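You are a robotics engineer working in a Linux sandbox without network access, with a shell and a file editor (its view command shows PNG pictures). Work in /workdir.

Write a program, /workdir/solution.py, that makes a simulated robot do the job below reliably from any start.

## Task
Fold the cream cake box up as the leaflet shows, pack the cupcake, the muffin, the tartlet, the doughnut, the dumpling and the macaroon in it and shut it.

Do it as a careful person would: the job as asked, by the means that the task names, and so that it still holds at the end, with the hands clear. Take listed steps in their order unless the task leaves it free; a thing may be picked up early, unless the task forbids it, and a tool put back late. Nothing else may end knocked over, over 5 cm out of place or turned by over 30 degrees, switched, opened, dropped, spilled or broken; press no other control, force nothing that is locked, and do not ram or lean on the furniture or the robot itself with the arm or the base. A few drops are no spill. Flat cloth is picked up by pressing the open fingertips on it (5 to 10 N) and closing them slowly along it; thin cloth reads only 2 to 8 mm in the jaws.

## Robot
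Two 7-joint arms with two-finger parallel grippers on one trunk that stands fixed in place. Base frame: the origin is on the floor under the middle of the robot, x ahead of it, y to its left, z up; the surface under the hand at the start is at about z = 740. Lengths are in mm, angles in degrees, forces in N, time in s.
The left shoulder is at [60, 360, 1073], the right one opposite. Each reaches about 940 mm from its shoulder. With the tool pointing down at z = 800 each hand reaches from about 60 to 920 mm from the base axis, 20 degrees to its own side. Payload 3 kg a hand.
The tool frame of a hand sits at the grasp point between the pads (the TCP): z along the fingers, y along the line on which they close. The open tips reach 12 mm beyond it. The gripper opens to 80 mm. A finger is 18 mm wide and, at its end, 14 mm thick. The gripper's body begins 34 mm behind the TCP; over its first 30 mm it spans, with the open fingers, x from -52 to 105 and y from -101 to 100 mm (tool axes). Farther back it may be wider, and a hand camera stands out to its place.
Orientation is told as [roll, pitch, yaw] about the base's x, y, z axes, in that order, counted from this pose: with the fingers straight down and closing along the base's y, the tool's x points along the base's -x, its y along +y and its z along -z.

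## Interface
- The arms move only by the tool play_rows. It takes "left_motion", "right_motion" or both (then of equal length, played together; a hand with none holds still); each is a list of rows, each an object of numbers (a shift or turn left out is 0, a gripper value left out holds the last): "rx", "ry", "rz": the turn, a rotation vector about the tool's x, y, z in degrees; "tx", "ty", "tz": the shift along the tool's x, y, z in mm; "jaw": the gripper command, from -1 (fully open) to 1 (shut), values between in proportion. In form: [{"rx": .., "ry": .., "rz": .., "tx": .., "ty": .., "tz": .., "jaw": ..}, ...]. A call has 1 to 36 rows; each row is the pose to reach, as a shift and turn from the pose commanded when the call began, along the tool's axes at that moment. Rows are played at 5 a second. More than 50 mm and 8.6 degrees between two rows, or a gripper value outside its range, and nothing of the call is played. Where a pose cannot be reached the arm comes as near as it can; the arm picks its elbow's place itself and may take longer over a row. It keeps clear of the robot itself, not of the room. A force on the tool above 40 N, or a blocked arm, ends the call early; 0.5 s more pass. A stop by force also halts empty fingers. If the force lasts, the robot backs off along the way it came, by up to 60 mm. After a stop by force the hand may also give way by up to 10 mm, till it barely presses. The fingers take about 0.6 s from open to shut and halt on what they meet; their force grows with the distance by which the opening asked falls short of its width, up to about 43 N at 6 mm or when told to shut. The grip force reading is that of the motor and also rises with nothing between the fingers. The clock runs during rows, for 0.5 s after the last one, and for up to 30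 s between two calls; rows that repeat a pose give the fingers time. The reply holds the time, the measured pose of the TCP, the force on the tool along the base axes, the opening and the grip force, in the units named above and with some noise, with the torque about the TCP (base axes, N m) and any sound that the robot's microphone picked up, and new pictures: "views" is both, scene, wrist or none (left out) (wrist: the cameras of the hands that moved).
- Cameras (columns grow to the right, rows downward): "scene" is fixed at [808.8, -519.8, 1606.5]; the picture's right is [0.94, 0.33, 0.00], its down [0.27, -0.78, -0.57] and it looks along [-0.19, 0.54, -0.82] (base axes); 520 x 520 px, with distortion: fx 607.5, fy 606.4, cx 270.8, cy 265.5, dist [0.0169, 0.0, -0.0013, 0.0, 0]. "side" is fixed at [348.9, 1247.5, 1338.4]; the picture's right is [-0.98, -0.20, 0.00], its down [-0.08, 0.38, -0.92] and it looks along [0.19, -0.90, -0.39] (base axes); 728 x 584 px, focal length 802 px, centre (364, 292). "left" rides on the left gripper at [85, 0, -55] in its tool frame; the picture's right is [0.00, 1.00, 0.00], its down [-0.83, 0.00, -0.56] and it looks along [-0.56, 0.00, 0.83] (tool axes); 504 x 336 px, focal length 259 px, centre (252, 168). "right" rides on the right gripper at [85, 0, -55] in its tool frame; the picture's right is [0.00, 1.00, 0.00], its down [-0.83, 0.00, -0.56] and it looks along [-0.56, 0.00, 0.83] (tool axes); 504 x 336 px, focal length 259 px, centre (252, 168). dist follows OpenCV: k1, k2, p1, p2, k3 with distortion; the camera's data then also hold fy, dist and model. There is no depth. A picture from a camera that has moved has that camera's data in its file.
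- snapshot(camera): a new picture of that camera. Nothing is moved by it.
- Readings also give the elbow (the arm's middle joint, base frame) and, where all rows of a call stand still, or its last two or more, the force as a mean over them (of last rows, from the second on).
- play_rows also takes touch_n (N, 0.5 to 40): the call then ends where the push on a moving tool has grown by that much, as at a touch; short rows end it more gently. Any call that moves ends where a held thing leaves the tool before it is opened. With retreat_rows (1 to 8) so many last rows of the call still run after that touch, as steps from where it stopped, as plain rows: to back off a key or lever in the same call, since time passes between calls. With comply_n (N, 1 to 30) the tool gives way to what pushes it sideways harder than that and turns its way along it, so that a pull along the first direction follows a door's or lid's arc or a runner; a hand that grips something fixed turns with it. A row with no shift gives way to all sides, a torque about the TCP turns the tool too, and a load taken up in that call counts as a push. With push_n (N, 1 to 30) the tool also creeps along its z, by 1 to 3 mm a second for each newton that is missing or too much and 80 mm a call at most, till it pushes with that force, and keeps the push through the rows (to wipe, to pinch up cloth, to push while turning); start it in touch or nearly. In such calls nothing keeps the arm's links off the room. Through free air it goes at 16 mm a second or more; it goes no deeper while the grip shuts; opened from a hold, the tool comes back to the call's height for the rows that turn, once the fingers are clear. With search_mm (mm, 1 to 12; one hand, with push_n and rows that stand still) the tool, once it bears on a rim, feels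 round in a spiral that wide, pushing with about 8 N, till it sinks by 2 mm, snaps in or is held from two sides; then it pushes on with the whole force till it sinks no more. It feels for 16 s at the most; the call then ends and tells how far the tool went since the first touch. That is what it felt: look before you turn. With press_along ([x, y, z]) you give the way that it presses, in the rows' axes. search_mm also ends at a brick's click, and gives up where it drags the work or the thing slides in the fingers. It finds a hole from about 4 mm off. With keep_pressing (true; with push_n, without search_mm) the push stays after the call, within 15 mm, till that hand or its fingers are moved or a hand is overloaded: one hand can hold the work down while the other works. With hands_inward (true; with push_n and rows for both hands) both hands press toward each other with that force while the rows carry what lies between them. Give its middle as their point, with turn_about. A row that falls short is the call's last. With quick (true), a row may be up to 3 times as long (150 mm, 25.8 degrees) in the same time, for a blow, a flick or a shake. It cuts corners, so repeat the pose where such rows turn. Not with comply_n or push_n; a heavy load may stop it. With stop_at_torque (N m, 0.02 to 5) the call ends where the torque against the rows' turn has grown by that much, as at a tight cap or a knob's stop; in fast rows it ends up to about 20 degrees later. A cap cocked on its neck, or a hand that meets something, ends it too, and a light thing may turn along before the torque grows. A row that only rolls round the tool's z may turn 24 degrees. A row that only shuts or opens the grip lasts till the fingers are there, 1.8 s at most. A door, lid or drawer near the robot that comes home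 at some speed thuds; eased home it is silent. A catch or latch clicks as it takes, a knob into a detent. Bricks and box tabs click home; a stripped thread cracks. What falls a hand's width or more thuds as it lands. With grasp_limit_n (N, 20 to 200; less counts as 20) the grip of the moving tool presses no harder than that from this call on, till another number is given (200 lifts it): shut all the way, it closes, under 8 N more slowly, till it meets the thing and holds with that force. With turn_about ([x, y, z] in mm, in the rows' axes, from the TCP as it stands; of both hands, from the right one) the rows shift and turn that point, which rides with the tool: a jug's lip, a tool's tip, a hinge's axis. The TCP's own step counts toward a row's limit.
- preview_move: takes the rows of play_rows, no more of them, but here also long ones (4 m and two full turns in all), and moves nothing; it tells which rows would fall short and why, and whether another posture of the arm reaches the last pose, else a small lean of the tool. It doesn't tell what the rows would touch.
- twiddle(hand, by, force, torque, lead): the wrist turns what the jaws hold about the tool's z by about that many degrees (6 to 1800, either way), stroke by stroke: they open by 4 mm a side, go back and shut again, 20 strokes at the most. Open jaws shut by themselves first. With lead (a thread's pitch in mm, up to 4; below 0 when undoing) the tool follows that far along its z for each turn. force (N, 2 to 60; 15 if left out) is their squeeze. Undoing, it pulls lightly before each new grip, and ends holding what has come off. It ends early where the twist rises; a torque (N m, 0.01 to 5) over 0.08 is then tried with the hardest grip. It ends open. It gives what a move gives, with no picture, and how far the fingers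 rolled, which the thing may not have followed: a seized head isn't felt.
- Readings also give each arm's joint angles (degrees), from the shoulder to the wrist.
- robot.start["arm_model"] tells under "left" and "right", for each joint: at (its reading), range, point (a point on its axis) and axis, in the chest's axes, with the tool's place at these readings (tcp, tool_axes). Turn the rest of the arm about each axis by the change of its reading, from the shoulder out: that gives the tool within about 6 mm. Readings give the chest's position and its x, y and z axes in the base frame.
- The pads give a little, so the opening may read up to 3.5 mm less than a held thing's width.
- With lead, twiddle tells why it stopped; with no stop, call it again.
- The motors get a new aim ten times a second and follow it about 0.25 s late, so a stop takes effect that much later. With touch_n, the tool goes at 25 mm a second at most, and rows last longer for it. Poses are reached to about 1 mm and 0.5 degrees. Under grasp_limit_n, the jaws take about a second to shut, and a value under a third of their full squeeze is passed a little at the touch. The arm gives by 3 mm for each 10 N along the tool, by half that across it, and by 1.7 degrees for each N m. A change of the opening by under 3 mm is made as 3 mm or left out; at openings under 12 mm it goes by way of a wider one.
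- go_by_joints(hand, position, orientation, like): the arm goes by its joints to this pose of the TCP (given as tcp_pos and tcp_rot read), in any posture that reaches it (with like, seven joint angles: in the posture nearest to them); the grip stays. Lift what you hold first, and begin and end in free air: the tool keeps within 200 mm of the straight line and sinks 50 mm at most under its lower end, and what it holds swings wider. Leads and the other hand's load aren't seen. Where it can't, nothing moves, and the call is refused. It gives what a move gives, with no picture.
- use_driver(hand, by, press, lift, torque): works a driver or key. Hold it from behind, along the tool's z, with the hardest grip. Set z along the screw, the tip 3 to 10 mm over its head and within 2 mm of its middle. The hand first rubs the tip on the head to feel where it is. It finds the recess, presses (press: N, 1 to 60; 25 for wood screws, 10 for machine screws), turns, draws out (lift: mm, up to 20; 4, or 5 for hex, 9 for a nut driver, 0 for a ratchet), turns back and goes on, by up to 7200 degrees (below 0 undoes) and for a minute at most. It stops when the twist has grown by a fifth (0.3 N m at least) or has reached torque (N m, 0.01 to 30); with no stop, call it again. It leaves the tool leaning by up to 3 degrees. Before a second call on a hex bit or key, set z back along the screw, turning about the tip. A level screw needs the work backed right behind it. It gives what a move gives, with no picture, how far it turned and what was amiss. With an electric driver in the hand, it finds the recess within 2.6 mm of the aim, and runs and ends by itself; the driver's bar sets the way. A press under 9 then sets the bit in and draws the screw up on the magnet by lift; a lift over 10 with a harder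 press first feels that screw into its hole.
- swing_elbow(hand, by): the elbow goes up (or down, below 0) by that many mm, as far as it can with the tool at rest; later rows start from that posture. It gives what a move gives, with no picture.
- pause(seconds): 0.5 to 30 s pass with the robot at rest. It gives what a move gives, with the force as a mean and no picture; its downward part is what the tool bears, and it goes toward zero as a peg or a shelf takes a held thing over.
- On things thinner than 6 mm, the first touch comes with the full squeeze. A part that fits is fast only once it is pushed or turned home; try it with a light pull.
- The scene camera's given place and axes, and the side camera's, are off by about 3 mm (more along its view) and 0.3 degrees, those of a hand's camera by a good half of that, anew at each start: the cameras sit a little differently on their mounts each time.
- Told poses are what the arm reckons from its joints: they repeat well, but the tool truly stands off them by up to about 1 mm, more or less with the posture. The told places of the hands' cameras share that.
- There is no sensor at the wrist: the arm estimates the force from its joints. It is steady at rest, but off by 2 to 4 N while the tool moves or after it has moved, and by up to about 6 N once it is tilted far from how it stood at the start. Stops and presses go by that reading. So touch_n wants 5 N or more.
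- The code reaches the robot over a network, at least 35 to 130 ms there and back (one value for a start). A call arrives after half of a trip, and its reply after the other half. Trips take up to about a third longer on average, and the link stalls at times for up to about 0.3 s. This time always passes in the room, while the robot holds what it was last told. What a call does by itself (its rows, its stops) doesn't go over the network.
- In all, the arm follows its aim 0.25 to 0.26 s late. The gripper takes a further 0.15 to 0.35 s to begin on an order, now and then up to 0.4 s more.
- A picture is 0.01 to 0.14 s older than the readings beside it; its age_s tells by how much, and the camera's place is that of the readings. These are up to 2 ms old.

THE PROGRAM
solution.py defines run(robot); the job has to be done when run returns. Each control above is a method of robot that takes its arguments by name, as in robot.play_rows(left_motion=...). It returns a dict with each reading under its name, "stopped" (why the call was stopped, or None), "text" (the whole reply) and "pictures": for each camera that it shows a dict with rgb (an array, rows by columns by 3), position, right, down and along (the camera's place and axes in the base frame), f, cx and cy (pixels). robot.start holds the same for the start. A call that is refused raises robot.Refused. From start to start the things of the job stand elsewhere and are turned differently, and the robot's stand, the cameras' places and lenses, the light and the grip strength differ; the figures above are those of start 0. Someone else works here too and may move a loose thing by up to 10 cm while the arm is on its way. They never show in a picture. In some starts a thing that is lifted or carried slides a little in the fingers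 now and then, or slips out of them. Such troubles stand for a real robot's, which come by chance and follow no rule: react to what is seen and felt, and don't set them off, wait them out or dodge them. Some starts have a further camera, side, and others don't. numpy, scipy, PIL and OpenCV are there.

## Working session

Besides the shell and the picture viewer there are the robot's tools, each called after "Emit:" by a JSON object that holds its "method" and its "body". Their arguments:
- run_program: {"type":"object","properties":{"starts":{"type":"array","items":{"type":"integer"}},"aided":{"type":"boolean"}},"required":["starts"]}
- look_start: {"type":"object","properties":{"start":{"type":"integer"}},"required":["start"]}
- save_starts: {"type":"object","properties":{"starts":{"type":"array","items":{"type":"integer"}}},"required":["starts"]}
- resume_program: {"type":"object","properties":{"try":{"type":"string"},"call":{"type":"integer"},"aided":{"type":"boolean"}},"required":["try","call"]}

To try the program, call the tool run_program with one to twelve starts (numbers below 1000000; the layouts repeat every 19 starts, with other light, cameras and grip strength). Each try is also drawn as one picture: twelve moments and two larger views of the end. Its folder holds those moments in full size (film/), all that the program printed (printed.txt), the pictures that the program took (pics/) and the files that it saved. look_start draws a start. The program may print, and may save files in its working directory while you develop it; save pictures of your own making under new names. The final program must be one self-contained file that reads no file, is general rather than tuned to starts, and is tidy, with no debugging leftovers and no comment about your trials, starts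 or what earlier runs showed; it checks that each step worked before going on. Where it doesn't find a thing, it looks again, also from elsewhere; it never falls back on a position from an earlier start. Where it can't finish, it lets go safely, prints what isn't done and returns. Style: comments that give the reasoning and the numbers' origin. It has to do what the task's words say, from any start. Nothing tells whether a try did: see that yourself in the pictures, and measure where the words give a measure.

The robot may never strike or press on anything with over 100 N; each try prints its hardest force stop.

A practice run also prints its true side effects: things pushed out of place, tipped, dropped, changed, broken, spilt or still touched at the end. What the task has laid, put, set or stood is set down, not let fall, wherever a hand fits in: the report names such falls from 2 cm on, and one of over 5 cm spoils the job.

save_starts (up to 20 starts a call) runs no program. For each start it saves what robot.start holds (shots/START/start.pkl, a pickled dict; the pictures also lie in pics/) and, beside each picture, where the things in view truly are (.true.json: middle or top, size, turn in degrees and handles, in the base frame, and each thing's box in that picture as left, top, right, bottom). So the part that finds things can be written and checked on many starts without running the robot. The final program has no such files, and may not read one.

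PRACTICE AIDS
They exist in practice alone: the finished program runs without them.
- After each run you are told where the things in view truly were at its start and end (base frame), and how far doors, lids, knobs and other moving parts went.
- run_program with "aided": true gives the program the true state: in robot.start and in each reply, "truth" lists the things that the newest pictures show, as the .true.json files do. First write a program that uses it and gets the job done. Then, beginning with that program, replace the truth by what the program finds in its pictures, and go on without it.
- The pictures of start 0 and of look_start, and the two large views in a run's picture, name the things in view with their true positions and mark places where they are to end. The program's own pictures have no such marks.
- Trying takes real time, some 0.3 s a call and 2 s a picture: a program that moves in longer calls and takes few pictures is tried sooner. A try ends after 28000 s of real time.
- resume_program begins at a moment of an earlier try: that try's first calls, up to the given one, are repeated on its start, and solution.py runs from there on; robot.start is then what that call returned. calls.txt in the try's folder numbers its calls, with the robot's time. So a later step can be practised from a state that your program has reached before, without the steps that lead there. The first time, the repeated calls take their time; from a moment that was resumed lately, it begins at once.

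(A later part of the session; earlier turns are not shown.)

```bash
cd /workdir && cat src/g_fold.py
```

```text
# ---------------------------------------------------------------------------- folding
PRESS = 27             # N with which one hand pins the card while the other folds
JAW_STEP = 3.2         # the jaws make no smaller moves
SPAN = 76              # opening at which one pad works an edge while the other finger rests behind the crease
ROLL_OPENING = 28
# These three creases' angles on the way. The inner wall has to curl first: coming in low, it drags the ears along.
ROLL = [(15, 14, 6), (18, 24, 11), (20, 38, 13), (24, 52, 13), (28, 66, 12), (40, 64, 10), (52, 62, 9), (64, 60, 8),
        (74, 60, 8), (82, 62, 8), (86, 72, 9), (88, 82, 10)]


def overbend(rest):
    """Creases keep 63 % of the bend beyond their first 7 degrees, if it is held for some seconds."""
    return rest / 0.63 + 7.4


def fork(box, name, spot, heading, flip, bite, sink):
    """An open hand with one pad at a spot on a panel's free edge, `bite` mm of it below that edge.

    The other fingertip keeps the card down behind the crease, `sink` mm deep; while it presses, the
    jaws close so that it needn't slide. With no sink it rides in the air instead.
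    """
    reach = SPAN + FINGER / 2
    edge = box.place(name, [spot], 0)[0]
    line = edge - box.place(PANELS[name].parent, [spot - reach * np.array(cos_sin(heading))], CARD - (sink or 0))[0]
    roll = np.degrees(np.arcsin(unit(line)[2]) - np.arcsin(bite / np.linalg.norm(line)))
    c, s = cos_sin(-3 if sink is None else min(roll, 14 if bite else 11))
    out = unit(line * [1, 1, 0])
    across, down = c * out + s * UP, s * out - c * UP
    opening = SPAN - JAW_STEP * round((reach - line @ across) / JAW_STEP) * ((sink or 0) > 0)
    R = np.column_stack([np.cross(flip * across, down), flip * across, down])
    return Pose(edge + (bite - TIP) * down - opening / 2 * across, R, opening)


def tongs(box, name, along, back, flip, bite, squeeze):
    """An open hand astride a crease: one fingertip presses the card down `back` mm behind it, and
    the other pad reaches `bite` mm past the panel's free edge."""
    panel, reach = PANELS[name], SPAN + FINGER / 2
    spot = (panel.hinge + panel.length * panel.out + along * np.cross(UP, panel.out))[:2]
    edge = box.place(name, [spot], 0)[0]
    anchor = box.place(panel.parent, [spot - (panel.length + back) * panel.out[:2]], CARD - 5)[0]
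    out, ray = box.axes @ panel.out, box.frame(name)[0] @ panel.out
    down, bite = -UP, min(bite, edge[2] - TABLE - 3) if ray @ out > 0 else bite
    for _ in range(4):
        lip = edge + bite * (down if down @ out > -ray @ out else -ray)
        across = unit(lip - anchor)
        down = across[2] * out - (across @ out) * UP
    opening = SPAN - JAW_STEP * round((reach - (lip - anchor) @ across + squeeze) / JAW_STEP)
    R = np.column_stack([np.cross(flip * across, down), flip * across, down])
    return Pose(lip - TIP * down - (opening + squeeze) / 2 * across, R, opening)


def behind(box, name, along, R, bite, clear=0.0):
    """Shut fingertips behind a rising panel: `bite` mm below its edge at first, on its outer face beyond upright."""
    panel, out = PANELS[name], box.axes @ PANELS[name].out
    ray, across = box.frame(name)[0] @ panel.out, np.cross(UP, out)
    c, s = ray @ out, ray[2]
    face = s * out - c * UP
    edge = box.crease(name)[0] + along * across + panel.length * ray + CARD / 2 * face
    corners = np.array(list(product((-HALF_FINGER, HALF_FINGER), (-FINGER, FINGER), (TIP,)))) @ R.T
    if c >= 0:
        # While the panel is low it takes some squeeze for friction to lift it.
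        lead = ((corners - bite * R[:, 2]) @ out).min() + np.interp(c, (0.35, 0.85), (0, 3))
        return Pose(edge + (clear - lead) * out - (min(bite, edge[2] - TABLE - 3) + corners[:, 2].min()) * UP, R, 0)
    lead = corners[np.argmin(corners @ face)]
    return Pose(edge - bite * ray + clear * face - lead + (lead @ across) * across, R, 0)


def behind_ear(box, name, R, lean, angle, clear=0.0):
    """Shut fingertips against an ear's outer face, 38 mm from its crease.

    A push higher up would tip the side inward and dig the ear's end into the card. So the tool leans
    till the tips lead the fingers' wider roots, and they rise as they go, which keeps that end up.
    """
    middle, out, inward = box.crease(name)
    c, s = cos_sin(angle)
    inward = unit(inward * [1, 1, 0])
    ray, face = c * out + s * inward, s * out - c * inward
    R = turn(np.cross(UP, face), lean) @ R
    u, v, _ = box.local(middle)
    corners = np.array(list(product((-HALF_FINGER, HALF_FINGER), (-FINGER, FINGER), (0,)))) @ R.T
    root = box.point(np.sign(u) * 101, v, np.interp(angle, (15, 90, 145), (7, 20, 15)))
    point = root + 38 * ray + ((corners @ face).max() + CARD / 2 + clear) * face
    return Pose(point - TIP * R[:, 2] - corners[:, 2].min() * UP, R, 0)


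def roller(box, R, angles, clear=0.0):
    """Parted fingers, one behind the other, with the first one's back against the inner wall's edge."""
    box, ahead = box.bent(dict(zip(FRONT, angles))), box.heading(90)
    if sum(angles) < 90:
        spot = box.place('inner wall', [(0, -167)], 0)[0] + 7 * R[:, 2]
    else:
        spot = box.place('inner wall', [(0, -159)], 0)[0]
    return Pose(spot - TIP * R[:, 2] - (ROLL_OPENING / 2 + FINGER + clear) * ahead, R, ROLL_OPENING)


def stirrup(box, R, angle, clear=0.0):
    """Parted fingers that lean back, so that the rear pad gets behind the front wall while the other
    finger stays above the ears. Once the inner wall has been bent, it no longer pulls that wall up."""
    tool = turn(box.heading(0), np.interp(angle, (50, 90), (32, 18))) @ R
    ahead = np.sign(tool[:, 1] @ box.heading(90)) * tool[:, 1]
    corner = box.bent({'front wall': angle}).place('front wall', [(0, -119.6)], 0)[0]
    lip = corner + 7 * (tool[:, 2] if angle < 65 else -unit(corner - box.point(0, -78)))
    return Pose(lip - TIP * tool[:, 2] + (18 - clear) * ahead, tool, 36)


def astride_wall(box, R, z, opening, pitch=0):
    """Fingertips at that height, with the outer pad on the upright front wall; folded double, that is 9.5 mm thick."""
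    tool = R @ turn([0, 1, 0], pitch)
    return Pose(box.point(0, -78.3 + max(opening, 9.5) / 2, z) - TIP * tool[:, 2], tool, opening)


def hovering(pose):
    return at_height(pose, max(pose.p[2] + 15, TABLE + HOVER + TIP))


class Folder(Watcher):
    """The strokes that fold the card. In each, one hand pins the card down and the other works."""

    def placings(self, gain):
        """Yields distinct placings, the roomiest first, to which the box can be slid and that are better by `gain`."""
        rim = self.box.local(self.box.rim(25))
        leaflet, pastries = KDTree(self.leaflet[:, :2]), KDTree(self.loose + [(0, 0)])
        inward = np.array([unit([-y, x]) for x, y in np.roll(self.table, -1, 0) - self.table])
        now = np.r_[self.box.origin[:2], self.box.yaw]

        def gaps(placing):
            points = placed(rim, *placing)[:, :2]
            return np.array([leaflet.query(points)[0].min(), pastries.query(points)[0].min() - CUP,
                             (points @ inward.T - (self.table * inward).sum(1)).min()])

        def cost(placing):
            # A palm overhangs the edge that it works by 70 mm, a pair of fingers by 60. The right arm
            # has farthest to go: it reaches 790 mm with the tool upright.
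            cramped = np.maximum([100, 65, 15] - gaps(placing), 0) / [25, 15, 15]
            far = max(0, np.linalg.norm(placing[:2] - self.arms['right'].shoulder[:2]) - 690) / 50
            return cramped @ cramped + far ** 2 + (wrap(placing[2]) / 15) ** 2 + np.linalg.norm(placing - now) / 150

        steps = np.arange(-160, 161, 20)
        placings = now + grid(steps, steps, np.arange(-48, 49, 8))
        costs = np.array([cost(placing) for placing in placings])
        least = np.minimum([12, 12, -20], gaps(now) - [2, 2, 15])
        given = [now]
        for goal in placings[np.argsort(costs)[:(costs < cost(now) - gain).sum()]]:
            distinct = np.linalg.norm((given - goal) * [1, 1, 3], axis=1).min() > 35
            if distinct and all((gaps(placing) >= least).all() for placing in np.linspace(now, goal, 16)):
                given.append(goal)
                yield goal

    def slide(self, placing):
        """Rubber grips the card better than the table does, so two fingertips on the floor take the box along."""
        now = np.r_[self.box.origin[:2], self.box.yaw]
        boxes = [Box(*x) for x in np.linspace(now, placing, int(np.linalg.norm((placing - now) * [1, 1, 2]) / 5) + 2)]
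        options = []
        for hand, yaw, pitch in product(HANDS, range(0, 360, 45), (0, 15)):
            way = [tip_at(box.point(0, 15, CARD), upright(box.yaw + yaw, pitch), 70) for box in boxes]
            if hand_gap(way[0], self.standing()) > 2:
                options.append(Option(hand, [way[0], way[-1]], pitch / 20, way))
        options = self.in_reach(self.clear_of_things(options, self.leaflet))[0]
        if not options:
            raise Setback('no hand can slide the box')
        hand, _, _, way = min(options, key=lambda option: option.cost)
        sink = self.arms[hand].give(way[0].p, -10 * UP)
        self.travel(OTHER[hand], self.home(OTHER[hand], self.aim[OTHER[hand]]))
        self.travel(hand, hovering(way[0]))
        self.confirm(hand)
        self.move(hand, [shifted(pose, sink) for pose in way] + [shifted(way[-1], z * UP) for z in (-3, 0, 5, 15)])
        self.box = Box(*placing, self.box.angles)

    def holds(self, moving):
        """Ways to pin the card with shut fingertips: on the floor, or where that is too near, on a flat wall beside it."""
        rows = (-60, -30, 0, 30, 60)
        spots = list(product((-80, -45, 0, 45, 80), rows))
        for side, s in (('left side', -1), ('right side', 1)):
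            if side not in moving and not self.box.angles[side]:
                spots += [(120 * s, v) for v in rows]
        for name, v in (('front wall', -105), ('back wall', 105)):
            if max(moving.values()) >= 90 and name not in moving and not self.box.angles[name]:
                spots += [(u, v) for u in (-70, 0, 70)]
        options = []
        for spot, yaw, pitch in product(spots, range(0, 360, 30), (-17, 0, 20, 35)):
            pose = tip_at(self.box.point(*spot, CARD), upright(self.box.yaw + yaw, pitch), 0)
            options += [Option(hand, [pose, hovering(pose)], abs(pitch) / 40, spot) for hand in HANDS]
        return options

    def press(self, hold):
        """The arm's stiffness changes with its posture, so the second half of the press goes by the force felt."""
        hand, pose = hold.hand, hold.poses[0]
        sink = self.arms[hand].give(pose.p, -PRESS / 2 * UP)
        self.holder = hold
        self.move(hand, [shifted(pose, UP * z) for z in (6, 3)] + [shifted(pose, sink * k) for k in np.linspace(0, 1, 4)])
        if self.force(hand)[2] < PRESS / 4:
            raise Setback('the card is not pinned')
        self.move(hand, [shifted(pose, sink * min(2, PRESS / self.force(hand)[2]))], 2)

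    def part_way(self, moving, k):
        return {name: self.box.angles[name] + k * (angle - self.box.angles[name]) for name, angle in moving.items()}

    def check_way(self, stroke):
        count = len(self.loose)
        self.note_pastries(self.confirm(stroke.hand))
        if len(self.loose) < count or min(hand_gap(pose, self.things) for pose in stroke.poses) < 0:
            raise Setback('a pastry has been moved')

    def set_up(self, strokes, moving, pair_cost, holds=None):
        """Pins the card with one hand and brings the other one over the start of the best stroke."""
        def moved(options, box):
            R = box.axes @ self.box.axes.T
            return [x._replace(poses=[Pose(box.point(*self.box.local(p)), R @ tool, w) for p, tool, w in x.poses]) for x in options]

        boxes = [self.box.bent(self.part_way(moving, k)) for k in (0, 0.5, 0.75, 1)]
        holds = holds or self.holds(moving)
        for spare, (stroke, hold) in product((22, 7), islice(self.pairs(strokes, holds, pair_cost, boxes), 12)):
            legs = self.legs({hold.hand: shifted(hold.poses[0], UP * 12), stroke.hand: stroke.poses[0]})
            # The arms lean toward each other as they work, and the card may shift.
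            nearer = spare * unit(hold.poses[0].p - stroke.poses[-1].p)
            work = [(hold.hand, hold.poses[:1]), (stroke.hand, [shifted(pose, nearer) for pose in stroke.poses + stroke.poses[:1]])]
            if legs and self.rehearse(legs + work):
                self.follow(legs)
                # An arm that holds still no longer takes its elbow out of the way.
                if self.rehearse(work[1:]):
                    self.press(hold)
                    self.check_way(stroke)
                    self.guesses = [self.part_way(moving, k) for k in np.linspace(0.08, 1, 12)]
                    return stroke
        for placing in islice(self.placings(-25), 20):
            there = [Box(*placing, box.angles) for box in boxes]
            if len(list(islice(self.pairs(moved(strokes, there[0]), moved(holds, there[0]), pair_cost, there), 6))) == 6:
                self.slide(placing)
                break
        raise Setback('the hands found no room at the ' + next(iter(moving)))

    def lean_in(self, hand, out, wanted):
        """Both arms are springy, so they lean toward each other until the force is there."""
        for _ in range(3):
            missing = wanted - self.force(hand) @ out
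            if missing < 1.2:
                break
            # The holder slides at 0.7 of its downward force, which its own push may lessen.
            held = self.force(OTHER[hand])
            pushes = {hand: -missing * out,
                      OTHER[hand]: np.clip(12 + held @ out, 0, missing) * out - max(0, PRESS - 1 - held[2]) * UP}
            self.play({h: [shifted(self.aim[h], self.arms[h].give(self.aim[h].p, f) + 0.1 * f)]
                       for h, f in pushes.items()}, 2.5)

    def lift_edge(self, hand, first, stages, out, force, grounded):
        """Presses a pad against an edge and takes it up by friction, for as long as the edge stays on."""
        holder, pinned = OTHER[hand], self.aim[OTHER[hand]]
        beside = shifted(first, 5 * out)
        self.move(hand, [shifted(beside, z * UP) for z in (30, 12, 5, 3, 1.5, 0, -1 * grounded)])
        # Where the table has stopped the hand, that height is the true one.
        level = UP * (self.pose(hand).p[2] - beside.p[2] - 0.8) * grounded
        self.move(hand, [shifted(first, level - 3 * out)], 2)
        for way in stages:
            self.lean_in(hand, out, force)
            offset = self.aim[hand].p - first.p
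            self.move(hand, [shifted(pose, offset) for pose in way])
            first = way[-1]
            if self.force(hand) @ out < force / 3 - 3:
                break
        self.wait(3)
        self.play({holder: [pinned], hand: [shifted(first, 12 * out)]}, 4)

    def edge_height(self, name, spot):
        return self.box.place(name, [spot], 0)[0, 2] - TABLE

    def pry(self, name, spots, moving, force):
        """Gets the edge of a panel up, which bends the creases in `moving` to those angles."""
        def pose_at(how, k):
            box = self.box.bent({n: np.interp(k, (0, 1 if angle else 0.4), (self.box.angles[n], angle))
                                 for n, angle in moving.items()})
            # A finger that pressed the card on the table would rob a pad with no bite of its slight hold.
            sink = min(10 * k, 2.5) if bite else -min(1 + 10 * k, 2)
            return fork(box, name, *how, bite, sink if name == next(iter(moving)) else None)

        def pair_cost(stroke, hold):
            # The push has to aim at the holding hand, or the card swivels.
            spot, heading, _ = stroke.how
            return (np.subtract(hold.how, spot) @ cos_sin(heading + 90) / 20) ** 2

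        height = self.edge_height(name, spots[0][0])
        bite = min(height - 2, 12) if height > 4 else 0
        strokes = []
        for hand, (spot, heading), flip in product(HANDS, spots, (1, -1)):
            how = spot, heading, flip
            start = shifted(pose_at(how, 0), 5 * self.box.heading(heading))
            strokes.append(Option(hand, [hovering(start), start, pose_at(how, 1)], 0, how))
        hand, _, _, how = self.set_up(strokes, moving, pair_cost)
        out = self.box.heading(how[1])
        # With no bite a loaded edge creeps off the pad in a few seconds, so there is no time to feel for the force.
        hurry = bite == 0 and force > 10
        way = [pose_at(how, k) for k in np.linspace(0, 1, 14 if hurry else 24)[1:]]
        stages = [way] if hurry else [way[:5], way[5:9], way[9:]]
        self.lift_edge(hand, pose_at(how, 0), stages, out, force, bite == 0)
        # The panel springs back after the finger, which has to be past its whole arc before it rises.
        self.move(hand, [shifted(self.aim[hand], max(0, (pose_at(how, 0.3).p - self.aim[hand].p) @ out + 8) * out)], 12)

    def push_over(self, name, peak):
        """Bends a side that stands off the table to that angle and holds it there while the crease sets."""
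        def pose_at(how, angle, clear=0.0):
            return behind(self.box.bent({name: angle}), name, *how, 8, clear)

        start, sign, strokes = self.box.angles[name], PANELS[name].out[0], []
        for hand, along, yaw, pitch in product(HANDS, (-52, -18, 18, 52), range(0, 360, 90), (-12, 0, 15)):
            how = along, upright(self.box.yaw + yaw, pitch)
            first = pose_at(how, start, 9)
            strokes.append(Option(hand, [hovering(first), first, pose_at(how, peak)], abs(pitch) / 8, how))
        # From 134 degrees on, the ears meet the flat walls and give way outward.
        moving = {name: peak, **{ear: -25 for ear, panel in PANELS.items() if panel.parent == name}}
        hand, _, _, how = self.set_up(strokes, moving, lambda a, b: ((sign * a.how[0] - b.how[1]) / 40) ** 2)
        self.move(hand, self.rows(hand, [pose_at(how, start, 9)], 20)
                  + [pose_at(how, start, 4)] + [pose_at(how, angle) for angle in np.linspace(start, peak, 50)])
        self.wait(5)
        self.move(hand, [pose_at(how, a) for a in np.linspace(peak, 95, 6)[1:]] + [pose_at(how, 70, 6)], 20)

    def fold_side(self, name):
        s = PANELS[name].out[0]
        if self.box.angles[name] < 18:
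            # The pad holds a flat edge with 15 to 20 N: with less it slips, with more it rides over.
            self.pry(name, [((142 * s, v), 90 - 90 * s) for v in range(-60, 61, 15)], {name: 55}, 17.5 if self.box.angles[name] < 5 else 14)
        else:
            self.push_over(name, 153)

    def fold_ear(self, name, rest):
        now, peak = self.box.angles[name], overbend(rest)
        # The danger is greatest half way, so that is where the fingers' flat face should meet the ear.
        ahead = self.box.bent({name: 55}).frame(name)[0][:, 2]
        strokes = []
        for hand, yaw, lean, sway in product(HANDS, range(0, 360, 30), (8, 15), (0, 12)):
            R = turn(self.box.heading(0 if hand == 'right' else 180), sway) @ upright(self.box.yaw + yaw)
            start, *way = (behind_ear(self.box, name, R, lean, *at) for at in ((now, 14), (55, 0), (peak, 0)))
            # 33 mm up, at the ear's top, each finger stands out 9 mm more than at its tip.
            _, across, down = unit(ahead * [1, 1, 0]) @ way[0].R
            lead = 33 * down - 9 * abs(across)
            if lead > 0:
                strokes.append(Option(hand, [hovering(start), start] + way, max(0, 6 - lead) / 2 + sway / 12, (R, lean)))
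        hand, _, _, how = self.set_up(strokes, {name: peak}, lambda a, b: np.linalg.norm(a.poses[1].p - b.poses[0].p) / 300)
        self.move(hand, [behind_ear(self.box, name, *how, now, 14)], 20)
        self.move(hand, [behind_ear(self.box, name, *how, angle) for angle in np.linspace(now, peak, 15)], touch_n=20)
        self.wait(4)
        self.move(hand, [behind_ear(self.box, name, *how, angle, 2) for angle in np.linspace(peak, rest - 15, 5)[1:]], 20)

    def roll_front(self):
        """Curls the inner wall over the ears while the front wall rises, then pinches the two together."""
        def way(R):
            if now[0] > 35 and sum(now) > 115:
                return [stirrup(self.box, R, now[0], 8)] + [stirrup(self.box, R, a) for a in np.linspace(now[0], 90, 8)]
            return [roller(self.box, R, now, 8)] + [roller(self.box, R, x) for x in [now] + ROLL if sum(x) >= sum(now)]

        now = [self.box.angles[name] for name in FRONT]
        strokes = []
        for hand, yaw in product(HANDS, (0, 180)):
            R = upright(self.box.yaw + yaw)
            poses = way(R)
            strokes.append(Option(hand, [hovering(poses[0]), poses[0], poses[-6], astride_wall(self.box, R, 10, ROLL_OPENING)], 0, R))
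        hand, _, _, R = self.set_up(strokes, dict(zip(FRONT, LOCKED)), lambda a, b: abs(b.how[0]) / 30 + b.how[1] / 100)
        self.guesses += [dict(zip(FRONT, angles)) for angles in ROLL]
        self.move(hand, way(R)[:1], 12)
        self.move(hand, way(R), 14)
        self.curl_under(hand, R)
        self.lock_front(hand, R)

    def curl_under(self, hand, R):
        """The inner wall drags the ears along until they slip back from under it. They need time for that, so
        the hand goes down in short steps, and eases off if they stick."""
        z = 44
        for _ in range(24):
            # The outer finger keeps 2 mm off the wall until it is past its top.
            off = np.interp(z, (30, 38), (0, 2)) * self.box.heading(-90)
            self.move(hand, [shifted(astride_wall(self.box, R, z, ROLL_OPENING), off)], 1.6)
            if z == 3:
                return
            z = z + 9 if self.force(hand)[2] > 24 else max(3, z - (3 if z > 30 else 4.5))
        raise Setback('the inner wall sticks')

    def lock_front(self, hand, R):
        def at(*where):
            return astride_wall(self.box, R, *where)

        # The tabs ride on the floor, so the inner wall has to rise by 3 mm between the pads. Rocking lets it.
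        self.move(hand, [at(7, opening) for opening in (20, 13) for _ in range(4)])
        for _ in range(4):
            self.move(hand, [at(7, 6.6, pitch) for pitch in (0, 0, 4, 8, 4, 0, -4, -8, -4, 0, 0)])
            if self.pose(hand).w < 10.5:
                break
        # The tabs are now over their slots. A pull down takes them in, a press on the top seats them.
        self.move(hand, [at(-1, 6.6)] * 3, 2)
        self.move(hand, [at(4, 12)] * 4 + [at(8, 24)] * 4, 3)
        self.move(hand, [at(58, 24)] * 2 + [at(58, 0)] * 4, 15)
        self.move(hand, [shifted(at(46, 0), self.arms[hand].give(self.aim[hand].p, -25 * UP))] * 3, 2)
        self.move(hand, [at(55, 0)], 4)

    def fold_front(self):
        if self.edge_height('inner wall', (0, -167.6)) < 14:
            self.pry('inner wall', [((u, -167.6), -90) for u in (0, -20, 20)], dict(zip(FRONT, (30, 24, 12))), 17.5)
        else:
            self.roll_front()

    def tip_tray(self):
        """Breaks the back crease by tipping the tray up while the back wall is pinned; the lid then hovers.
        Lifted by its far end, the lid might give way at its own crease instead."""
        def pose_at(how, angle, opening):
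            u, R = how
            return Pose(hinge + turn(axis, angle) @ (self.box.point(u, -44, 43) - hinge), R, opening)

        hinge, axis, strokes = self.box.point(0, 76.5), self.box.heading(180), []
        for u, yaw, lean in product((-99, 99), (90, 270), (3, -2)):
            how = u, turn(axis, lean) @ upright(self.box.yaw + yaw)
            strokes.append(Option('right', [hovering(pose_at(how, 0, 24)), pose_at(how, 0, 24), pose_at(how, 41, 0)], 0, how))
        holds = [Option('left', [pose, hovering(pose)], 0, (u, 90)) for u, pitch in product((-17, 17), (41, 44))
                 for pose in [tip_at(self.box.point(u, 90, CARD), upright(self.box.yaw + 90, pitch), 0)]]
        how = self.set_up(strokes, {'back wall': 8}, lambda a, b: 0, holds).how
        self.guesses += [{'back wall': angle} for angle in range(10, 26, 2)]
        self.move('right', [pose_at(how, 0, 24)] * 2 + [pose_at(how, 0, 1)] * 5, 12)
        self.move('right', [pose_at(how, angle, 1) for angle in np.r_[2:44:2, 42, 42:0:-4, 1]])
        self.move('right', [pose_at(how, 1, 24)] * 4)

    def pinch_over(self, name, along, peak):
        """Overbends a wing between the jaws, so that no sideways push can swivel the box."""
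        def pose_at(how, angle):
            box = self.box.bent({name: angle, 'back wall': 0, 'lid': 0})
            return tongs(box, name, along, back, *how, np.interp(angle, (start, start + 15, 110), (0, 7, 4)))

        def ready(how):
            return shifted(pose_at(how, start), 4 * self.box.axes @ PANELS[name].out)._replace(w=80)

        start = self.box.angles[name]
        back = SPAN + 3 - PANELS[name].length * cos_sin(start)[0]
        # A deeper bite needs more force but less roll, of which the wrist has little near the shoulder.
        strokes = [Option(hand, [shifted(ready(how), 60 * UP), ready(how), pose_at(how, 115), pose_at(how, peak)], how[1] / 3, how)
                   for hand in HANDS for how in product((1, -1), (10, 14, 18))]
        hand, _, _, how = self.set_up(strokes, {name: peak, 'back wall': 0}, lambda a, b: abs(b.how[0]) / 40 + abs(b.how[1]) / 60)
        self.move(hand, [ready(how)], 15)
        self.move(hand, [pose_at(how, angle) for angle in np.linspace(start, peak, 34)])
        self.wait(4)
        self.move(hand, [shifted(self.aim[hand], z * UP) for z in (3, 8, 16, 30, 55)])

    def fold_on_lid(self, name):
        """Wings and flap are too short to be lifted flat. With the lid hovering, a pad gets under them."""
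        s = PANELS[name].out[0]
        # A wing is taken at its corner and pushed toward the tray, since only there the other hand finds room.
        spots = [((129.8 * s, 244), 90 - 46 * s)] if s else [((u, 299), 90) for u in (0, -50, 50)]
        if s and self.box.angles[name] > 25:
            self.pinch_over(name, -25 * s, 162)
        elif self.edge_height(name, spots[0][0]) < 8:
            self.tip_tray()
        else:
            self.pry(name, spots, {name: 75, 'back wall': 0, 'lid': 0}, 14)
```

```bash
cd /workdir && cat src/h_pack.py src/i_shut.py src/j_job.py src/z_run.py
```

```text
# ---------------------------------------------------------------------------- packing
# Two rows of three with 7 mm between the cups, so that slanting jaws find room in the gaps. The
# back row comes first, so that nothing is carried over what is packed.
SLOTS = [(u, v) for v in (31, -22) for u in (0, 53, -53)]
GRIP_HEIGHT = 21       # of the TCP over a cup's foot: the pads then meet its rim
# The pads touch a cup at 44.6 mm. A firm pastry then resists with 3 N a mm, a soft one with 0.5,
# and 7 N dents them. So the jaws are asked for less, try by try, till a light force is felt.
SQUEEZES = (43.7, 42.4)
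LIGHT_GRIP = 1.2


class Packer(Folder):
    def grips(self, spot, floor, opening, others):
        """Ways for a hand to come down round a cup that stands at this spot and height."""
        things = np.vstack([self.leaflet, self.standing(spacing=4)] + [pastry_shape(*p)[0] for p in others])
        options = []
        for yaw, pitch in product(range(0, 360, 15), (0, 14, 35)):
            pose = Pose(np.r_[spot[:2], TABLE + floor + GRIP_HEIGHT], upright(self.box.yaw + yaw, pitch), opening)
            gap = min(hand_gap(shifted(pose, z * UP), things) for z in (0, 15, 30, 55))
            if gap > 0.5:
                options += [Option(hand, [hovering(pose), pose], pitch / 10 + 8 / (gap + 1), pitch) for hand in HANDS]
        return self.in_reach(options)[0]

    def free_slots(self, others):
        slots = [self.box.point(*slot)[:2] for slot in SLOTS]
        return [slot for slot in slots if all(np.linalg.norm(slot - p) > 2 * CUP for p in others)]

    def errands(self):
        """Yields what could be moved next and where to, the best first. Each place is a spot and its height."""
        middle, everything = self.box.origin[:2], self.loose + self.boxed
        slots = self.free_slots([])
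        astray = [(p, CARD) for p in self.boxed if np.linalg.norm(slots - p, axis=1).min() > 12]
        sources = astray + [(p, 0) for p in sorted(self.loose, key=lambda p: np.linalg.norm(p - middle))]
        for source in sources:
            for slot in self.free_slots([p for p in everything if p is not source[0]]):
                yield source, (slot, CARD)
        # The hand has to lean to reach far, but can't lean in the box. It then sets the pastry down half way.
        taken = np.vstack([self.box.rim()[:, :2], self.leaflet[:, :2], *everything])
        for source, spot in product(sources, (self.box.point(u, v)[:2] for v in (-170, -240) for u in (0, -80, 80))):
            if np.linalg.norm(taken - spot, axis=1).min() > 75 and cv2.pointPolygonTest(self.table, tuple(spot), True) > 50:
                yield source, (spot, 0)

    def go_for_pastry(self):
        """Takes a hand high over the next pastry. Returns that hand and its poses for taking and for setting down."""
        for (spot, floor), goal in self.errands():
            others = [p for p in self.loose + self.boxed if p is not spot]
            ways = [(take.cost + put.cost + abs(arm.yaw(take.poses[0]) - arm.yaw(put.poses[0])) / 60, take, put)
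                    for take, put in product(self.grips(spot, floor, 52 if floor else 58, others), self.grips(*goal, 50, others))
                    if (take.hand, take.how) == (put.hand, put.how) for arm in [self.arms[take.hand]]]
            for _, take, put in sorted(ways, key=lambda way: way[0])[:4]:
                hand, other = take.hand, OTHER[take.hand]
                legs = self.legs({other: self.home(other, self.aim[other]), hand: shifted(take.poses[0], 60 * UP)})
                if legs and self.rehearse(legs + [(hand, take.poses + put.poses)]):
                    self.follow(legs)
                    return hand, take.poses[1], put.poses[1]
        raise Setback('no pastry can be taken')

    def centre_on(self, hand, pose):
        """The pose, moved to where the hand's own camera sees the pastry."""
        self.wait(0.5)
        views = self.views('scene', hand)
        floor = pose.p[2] - TABLE - GRIP_HEIGHT
        if floor < 1:
            self.note_pastries(views)
            spot = min(self.loose, key=lambda p: np.linalg.norm(p - pose.p[:2]), default=pose.p[:2])
            spot = fit(views[1:], lambda p: pastry_shape(*p), spot, [6, 6])
            if np.linalg.norm(spot - pose.p[:2]) > 14 or not borne_out(views[1:], pastry_shape(*spot)):
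                raise Setback('the pastry has been moved')
            pose = pose._replace(p=np.r_[spot, pose.p[2]])
        self.avoid([p for p in self.loose + self.boxed if np.linalg.norm(p - pose.p[:2]) > CUP])
        if hand_gap(pose, self.things) < -2:
            raise Setback('something has been put in the way')
        return pose

    def grip_lightly(self, hand, pose):
        for opening in SQUEEZES:
            # The last step is as short as can be, since a fast touch makes the jaws bite.
            self.move(hand, [pose._replace(w=opening + k * JAW_STEP) for k in (2, 1, 0) for _ in range(4)])
            forces = []
            for _ in range(3):
                self.wait(0.5)
                forces.append(self.reply[hand + '_grip_force'])
            if np.mean(forces) > LIGHT_GRIP:
                break

    def carry(self, hand, goal):
        """Keeps a pastry just higher than the others wherever the walls allow, in case it slips."""
        def lowered(pose):
            low = at_height(pose, TABLE + GRIP_HEIGHT + 38)
            return low if hand_gap(low, walls) > 45 else pose

        walls, start = np.vstack([self.standing(), self.leaflet]), self.aim[hand]
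        way = self.route(hand, hovering(start), hovering(goal)._replace(w=start.w), self.aim[OTHER[hand]], 6)
        if way is None:
            raise Setback('there is no way to carry the pastry')
        self.move(hand, [shifted(start, 4 * UP), lowered(hovering(start))], 8)
        if empty_handed(*self.views(hand), self.pose(hand)):
            raise Dropped('the pastry is not in the fingers')
        self.move(hand, [lowered(pose) for pose in self.rows(hand, way, 16, hovering(start))] + way[-1:], 20)

    def set_down(self, hand, pose):
        pose = pose._replace(w=self.aim[hand].w)
        self.move(hand, [hovering(pose), shifted(pose, 8 * UP), shifted(pose, 3 * UP), pose], 9)
        self.move(hand, [shifted(pose, z * UP)._replace(w=50) for z in (0, 0, 0, 0, 6, 14, 24, 36, 50)])

    def pack_one(self):
        if not self.loose:
            self.search_table()
        hand, take, put = self.go_for_pastry()
        take = self.centre_on(hand, take)
        self.move(hand, [hovering(take)], 20)
        take = self.centre_on(hand, take)
        self.move(hand, [hovering(take), take], 10)
        self.grip_lightly(hand, take)
        try:
            self.carry(hand, put)
            slot = self.box.local(put.p)
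            views = self.confirm(hand, OTHER[hand])
            put = put._replace(p=self.box.point(*slot))
            if any(np.linalg.norm(p - put.p[:2]) < 1.8 * CUP for p in find_boxed(views[1:2], self.box, 0.55)):
                raise Setback('the place in the box is taken')
        except Dropped:
            raise
        except Setback:
            # The jaws open for a fresh look, so the pastry first goes back to where it stood.
            self.move(hand, [hovering(self.aim[hand])], 10)
            self.set_down(hand, take)
            raise
        self.set_down(hand, put)

# ---------------------------------------------------------------------------- shutting
# Back wall, lid and the fingers' reach under the lid, as the two rise together under a light push.
RISE = np.array([(0, 0, 3), (5, 5, 5), (12, 10, 8), (18, 13, 11), (26, 14, 14), (35, 14, 17), (45, 12, 20), (75, 12, 20),
                 (88, 14, 20), (90, 25, 20), (90, 60, 20)], float)


def lid_at(box, back, lid):
    return box.bent({'back wall': back, 'lid': lid})


def scoop(box, along, slope, clear=0.0):
    """Shut fingers, leaning back, behind the front edge of a lid that has risen by `slope` degrees in all."""
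    back, lid, bite = (np.interp(slope, RISE[:, :2].sum(1), column) for column in RISE.T)
    box, R = lid_at(box, back, lid), upright(box.yaw + 90, 45)
    _, ray, inward = box.frame('lid')[0].T
    lip = box.place('lid', [(along, 263.5)], 0)[0] + bite * (R[:, 2] if R[:, 2] @ inward < 0 else -ray)
    return Pose(lip + clear * box.heading(90) - R @ [np.copysign(HALF_FINGER, R[:, 0] @ inward), 0, TIP], R, 0)


def astride(box, flip, back, lid):
    """One fingertip on the lid, 62 mm from its crease, and the other behind the back wall."""
    slope = 180 - back - lid
    roll = min(36, slope + 14)
    (c, s), behind = cos_sin(roll), box.heading(90)
    across, down = s * UP - c * behind, -s * behind - c * UP
    R = np.column_stack([np.cross(flip * across, down), flip * across, down])
    spot = lid_at(box, back, lid).place('lid', [(0, 119.7 + 62)], -FINGER / 2 * abs(cos_sin(slope - roll)[1]))[0]
    return Pose(spot - TIP * down - (32 + FINGER / 2) * across, R, 64)


def from_the_front(box, v, z, pitch, opening):
    """A hand that leans away from the lid, with the leading edge of its fingertips at that place."""
    R = upright(box.yaw + 90, -pitch)
    return Pose(box.point(0, v, z) - R @ [-HALF_FINGER, 0, TIP], R, opening)


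class Shutter(Packer):
    def raise_lid(self, peak, seconds):
        """Stands the back wall up with the lid, till that slopes by `peak` degrees, and lets them spring back."""
        # Where the lid lies too low for the fingers, they meet its slanting flap, which does as well.
        first = max(7, self.box.slope() - 3)
        strokes = [Option('left', [hovering(scoop(self.box, u, first, 40))]
                          + [scoop(self.box, u, *at) for at in ((first, 40), (57, 0), (peak, 0))], abs(u) / 30, u) for u in (0, -30, 30)]
        holds = [Option('right', [pose, hovering(pose)], 0, (u, -74)) for u in (0, -20, -40, 20) for pitch in (0, -20, -40)
                 for pose in [tip_at(self.box.point(u, -74, 46), upright(self.box.yaw + 90, pitch), 0)]]
        u = self.set_up(strokes, {'back wall': 88, 'lid': peak - 95}, lambda a, b: abs(a.how - b.how[0]) / 40, holds).how
        self.guesses += [{'back wall': back, 'lid': lid} for back in (35, 45, 55) for lid in (5, 15, 25)]
        self.move('left', [scoop(self.box, u, first, 40)] * 2, 20)
        self.move('left', [scoop(self.box, u, first)], 5)
        self.move('left', [scoop(self.box, u, slope) for slope in np.arange(peak, first, -4)[::-1]], 15)
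        self.wait(seconds)
        self.move('left', [scoop(self.box, u, slope) for slope in np.linspace(peak, 0.38 * peak, 14)]
                  + [scoop(self.box, u, 0.38 * peak, 50)], 25)

    def shut_lid(self):
        """The left hand brings the lid down. The right one first keeps the box from sliding away."""
        now, behind = (self.box.angles['back wall'], self.box.angles['lid']), self.box.heading(90)
        for flip in (-1, 1):
            first, stop = shifted(astride(self.box, flip, *now), 70 * behind), from_the_front(self.box, -95, 39, 40, 70)
            legs = self.legs({'left': first, 'right': stop})
            if legs and self.rehearse(legs + [('left', [astride(self.box, flip, 90, 75)])]):
                break
        else:
            raise Setback('the hands found no room at the lid')
        self.follow(legs)
        self.confirm('right')
        box = self.box
        self.guesses = [{'back wall': back, 'lid': lid, 'lid flap': flap} for back in (45, 58, 70, 88)
                        for lid, flap in ((20, 45), (35, 45), (45, 65), (58, 65), (75, 75), (92, 88))]
        self.box = box.bent(self.guesses[-1])
        try:
            self.move('right', [from_the_front(box, -79, 39, 40, 70)], 6)
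            self.move('left', [shifted(astride(box, flip, *now), 45 * behind)]
                      + [astride(box, flip, *np.maximum(at, now)) for at in ((65, 35), (80, 40), (90, 42), (90, 50), (90, 57))], 12)
            self.move('right', [from_the_front(box, -119, 39, 40, 70)], 20)
            self.move('left', [astride(box, flip, 90, lid) for lid in (66, 70, 75)], 6)
            self.tuck_flap(box, flip)
        finally:
            self.move('right', [shifted(self.aim['right'], -45 * behind)], 15)
            self.move('left', [shifted(self.aim['left'], 60 * UP + k * behind) for k in (20, 80)], 8)

    def tuck_flap(self, box, flip):
        """The right hand bends the flap in and guides it past the front wall like a shoehorn."""
        def span():
            a, b = self.pose('left'), self.pose('right')
            return (a.p + a.R @ [0, -flip * a.w / 2, TIP] - b.p - b.R @ [-HALF_FINGER, 0, TIP]) @ box.heading(90)

        self.move('right', [from_the_front(box, -110, 50, 10, 0)], 20)
        self.move('right', [from_the_front(box, -66, 50, 10, 0)], 3.5)
        # The flap's end has to be 6 mm inside the inner wall, which is 150 mm from the back of the box.
        for _ in range(3):
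            if span() > 144.5:
                self.move('right', [shifted(self.aim['right'], min(span() - 143.3, 12) * box.heading(90))], 3)
        # Card that slides under loaded fingertips jerks unless it goes very slowly.
        self.move('left', [astride(box, flip, 90, lid) for lid in (80, 84, 87)], 1)
        self.move('right', [from_the_front(box, -90, 50, 18, 0)], 8)
        self.move('left', [astride(box, flip, 90, 94)], 1.2)
        self.wait(5)

# ---------------------------------------------------------------------------- the job
class Job(Shutter):
    def keep_looking(self, look):
        for _ in range(3):
            try:
                return look()
            except Setback as setback:
                print('Looking again:', setback)
        raise Unfinished('the work cannot be seen')

    def attempt(self, stroke, *arguments):
        try:
            stroke(*arguments)
        except Setback as setback:
            print('Setback:', setback)
        self.keep_looking(self.look)

    def until(self, done, what, stroke, *arguments, tries=7):
        """Repeats a stroke until it is seen to have worked."""
        for _ in range(tries):
            if not done():
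                self.attempt(stroke, *arguments)
        if not done():
            raise Unfinished(what)

    def fold(self, name, enough, stroke, *arguments):
        self.until(lambda: self.box.angles[name] >= enough, f'the {name} does not stay folded', stroke, *arguments)

    def withdraw(self):
        """Lets go, and takes each hand straight up as far as it will go."""
        for hand in HANDS:
            with suppress(Setback):
                pose = self.aim[hand]._replace(w=min(80, self.pose(hand).w + 8))
                self.move(hand, [pose] * 4 + [at_height(pose, max(pose.p[2], TABLE + 230))], 10)

    def make_room(self):
        for _ in range(3):
            placing = next(self.placings(1.5), None)
            if placing is None:
                break
            self.attempt(self.slide, placing)

    def fold_up(self):
        if self.box.angles['front wall'] < 80:
            self.make_room()
            # A side that stands would be in the way of the hand that holds while the other one is lifted.
            for enough, name in product((18, 81), ('right side', 'left side')):
                self.fold(name, enough, self.fold_side, name)
            # Ears left a little open are pushed home by their wall and so lie close against it.
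            for (end, rest), side in product((('front', 77), ('back', 84)), HANDS):
                self.fold(f'{side} {end} ear', rest - 15, self.fold_ear, f'{side} {end} ear', rest)
            self.fold('front wall', 80, self.fold_front)
        self.make_room()
        for side in HANDS:
            self.fold(side + ' lid wing', 82, self.fold_on_lid, side + ' lid wing')
        # The lid has no catch. It is held by its flap's spring against the inner wall, so that is bent only half way.
        self.fold('lid flap', 30, self.fold_on_lid, 'lid flap')
        # Let go at once, the lid falls back far enough to be out of the way of the packing.
        self.until(lambda: self.box.slope() > 30, 'the lid does not rise', self.raise_lid, 102, 0.5)

    def pack(self):
        self.until(lambda: len(self.boxed) == PASTRIES, 'some pastries are not in the box', self.pack_one, tries=3 * PASTRIES)

    def shut(self):
        self.until(lambda: self.box.slope() > 58, 'the lid does not rise', self.raise_lid, 134, 4)
        self.until(lambda: self.box.slope() > 176, 'the lid does not stay shut', self.shut_lid, tries=4)


def run(robot):
    job = Job(robot)
    steps = [('folding the box', job.fold_up), ('packing the pastries', job.pack), ('shutting the lid', job.shut)]
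    try:
        job.keep_looking(job.survey)
        while steps:
            steps[0][1]()
            steps.pop(0)
        print('The box is folded, packed and shut.')
    except Unfinished as reason:
        print(f'Not done, since {reason}:', ', '.join(name for name, _ in steps))
        job.withdraw()
```

```bash
cd /workdir && ls dev && cat dev/mk.py && cat dev/y1.py 2>/dev/null; cat dev/lib.py; cat dev/ed.py; cat dev/sm.sh; cat dev/lg.sh
```

```text
a.png
b.png
c.png
crop.py
dry.py
dry2_old.py
e.py
e1.py
e2.py
e3.py
e4.py
e5.py
e6.py
e7.py
ed.py
exp.py
feas.py
harness.py
kin.py
lg.sh
lib.py
lib0.py
mk.py
mk.sh
mont.png
mont.py
ortho.py
over.py
prev.pkl
sm.sh
src_ctx4
src_ctx6
src_diag
t.py
t1.py
t2.py
t3.py
t4.py
tile.py
top.py
x1.py
x10.py
x11.py
x12.py
x13.py
x14.py
x15.py
x16.py
x17.py
x18.py
x19.py
x2.py
x20.py
x21.py
x22.py
x23.py
x3.py
x4.py
x5.py
x6.py
x7.py
x8.py
x9.py
y1.py
y2.py
y3.py
y4.py
y5.py
y6.py
# mk.py experiment [run_folder mark_index]  -> builds solution.py (dev version); prints call number for resume
import sys,glob,pickle,base64,os
src=''.join(open(f).read() for f in sorted(glob.glob('/workdir/src/[a-y]_*.py')))
st=None
if len(sys.argv)>2:
    d=glob.glob(f'/workdir/runs/{sys.argv[2]}')[0]
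    st=pickle.load(open(d+'/v%03d.pkl'%int(sys.argv[3][1:]),'rb'))['state'] if sys.argv[3][0]=='v' else pickle.load(open(d+'/marks.pkl','rb'))[int(sys.argv[3])]
    n=[l.split()[0] for l in open(d+'/calls.txt') if l.split()[0].isdigit() and float(l.split()[1])<=st['t']+0.051 and 'snapshot' not in l and 'preview' not in l]
    print('resume',os.path.basename(d),'call',n[-1],st['name'])
s='\nimport pickle,base64\nSTATE=pickle.loads(base64.b64decode(%r))\n'%base64.b64encode(pickle.dumps(st))
open('/workdir/solution.py','w').write(src+s+open('/workdir/dev/harness.py').read()+open(f'/workdir/dev/{sys.argv[1]}.py').read())
def run(robot):
    d=Dev(robot)
    try:
        if not STATE: d.keep_looking(d.survey)
        d.fold_up(); d.pack(); d.shut()
    except Unfinished as e: print('UNFINISHED',e)
import glob,pickle,json,time,sys
exec(''.join(open(f).read() for f in sorted(glob.glob('/workdir/src/[a-y]_*.py'))))
np.set_printoptions(suppress=True,linewidth=200,precision=1)
def draw(view,shapes,sc=1.5,pts=()):
    im=cv2.resize(np.ascontiguousarray(np.asarray(view.picture['rgb'])[...,::-1]),None,fx=sc,fy=sc,interpolation=cv2.INTER_CUBIC)
    for sh in shapes:
        px=view.project(np.vstack(sh)); mix,P,out=view.silhouette(sh,px); e=view.edges(P,out,3)
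        for q,x in zip(P,e): cv2.circle(im,tuple(int(round(v)) for v in (q+.5)*sc-.5),1,(255,0,0) if abs(x)<1.2 else (0,0,255),-1)
    for p in pts:
        for q in view.project(p):
            if np.isfinite(q).all(): cv2.circle(im,tuple(int(round(v)) for v in (q+.5)*sc-.5),1,(255,0,255),-1)
    return im
def tile(ims,cols,f='/workdir/dev/a.png'):
    H=max(i.shape[0] for i in ims); W=max(i.shape[1] for i in ims)
    ims=[cv2.copyMakeBorder(i,0,H-i.shape[0],0,W-i.shape[1],0) for i in ims]
    while len(ims)%cols: ims.append(ims[0]*0)
    cv2.imwrite(f,np.vstack([np.hstack(ims[i:i+cols]) for i in range(0,len(ims),cols)]))
def shot(n,cams=('scene','left','right')):
    s=pickle.load(open(f'/workdir/shots/{n}/start.pkl','rb')); T={t['name']:t for c in('scene','side','left','right') for t in json.load(open(f'/workdir/shots/{n}/pics/000_{c}.true.json'))['things']}
    return [View(c,s['pictures'][c],np.zeros(6)) for c in cams],T,s
FOOD=('cupcake','muffin','tartlet','doughnut','dumpling','macaroon')
def load(run,v):
    d=pickle.load(open(f'/workdir/runs/{run}/v{v:03}.pkl','rb')); st=d['state']
    class R:
        Refused=KeyError
        start=dict(st['reply'],arm_model=st['arm_model'])
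        def preview_move(s,**k): return {'text':''}
    s=Job(R()); s.aim={h:Pose(*p) for h,p in st['aim'].items()}; s.box=Box(*st['box']); s.__dict__.update(st['keep'])
    return s,[View(n,p,s.mounts[n]) for n,p in d['pics'].items()],d['T']
def sub(f,*ps):
    f='/workdir/'+f; s=open(f).read()
    for a,b in ps:
        assert a in s,(f,a); s=s.replace(a,b)
    open(f,'w').write(s)
def cut(f,a,b,new):
    f='/workdir/'+f; s=open(f).read(); i=s.index(a); j=s.index(b,i) if b else len(s); open(f,'w').write(s[:i]+new+s[j:])
#!/bin/bash
# summary of runs: sm.sh 103 [width]
for d in /workdir/runs/$1*; do echo "=== $(basename $d)"; grep -E '^(!|[0-9])' $d/log.txt | sed 's/fold_//; s/ real [0-9]*//; s/ t[0-9]* v/ v/; s/  */ /g; s/\[ /[/g; s/\. / /g; s/\.\]/]/g; s/Setback: //; s/the force on the tool passed its limit at //' | tr -d "'" | cut -c1-${2:-110} | paste -sd'|'; done
#!/bin/bash
# lg.sh run from to
sed -n "/^== $2 /,/^${3:-$2} /p" /workdir/runs/$1/log.txt | grep -v "rehearsal failed" | sed 's/  */ /g; s/\[ /[/g; s/ \]/]/g' | cut -c1-${4:-150}
```

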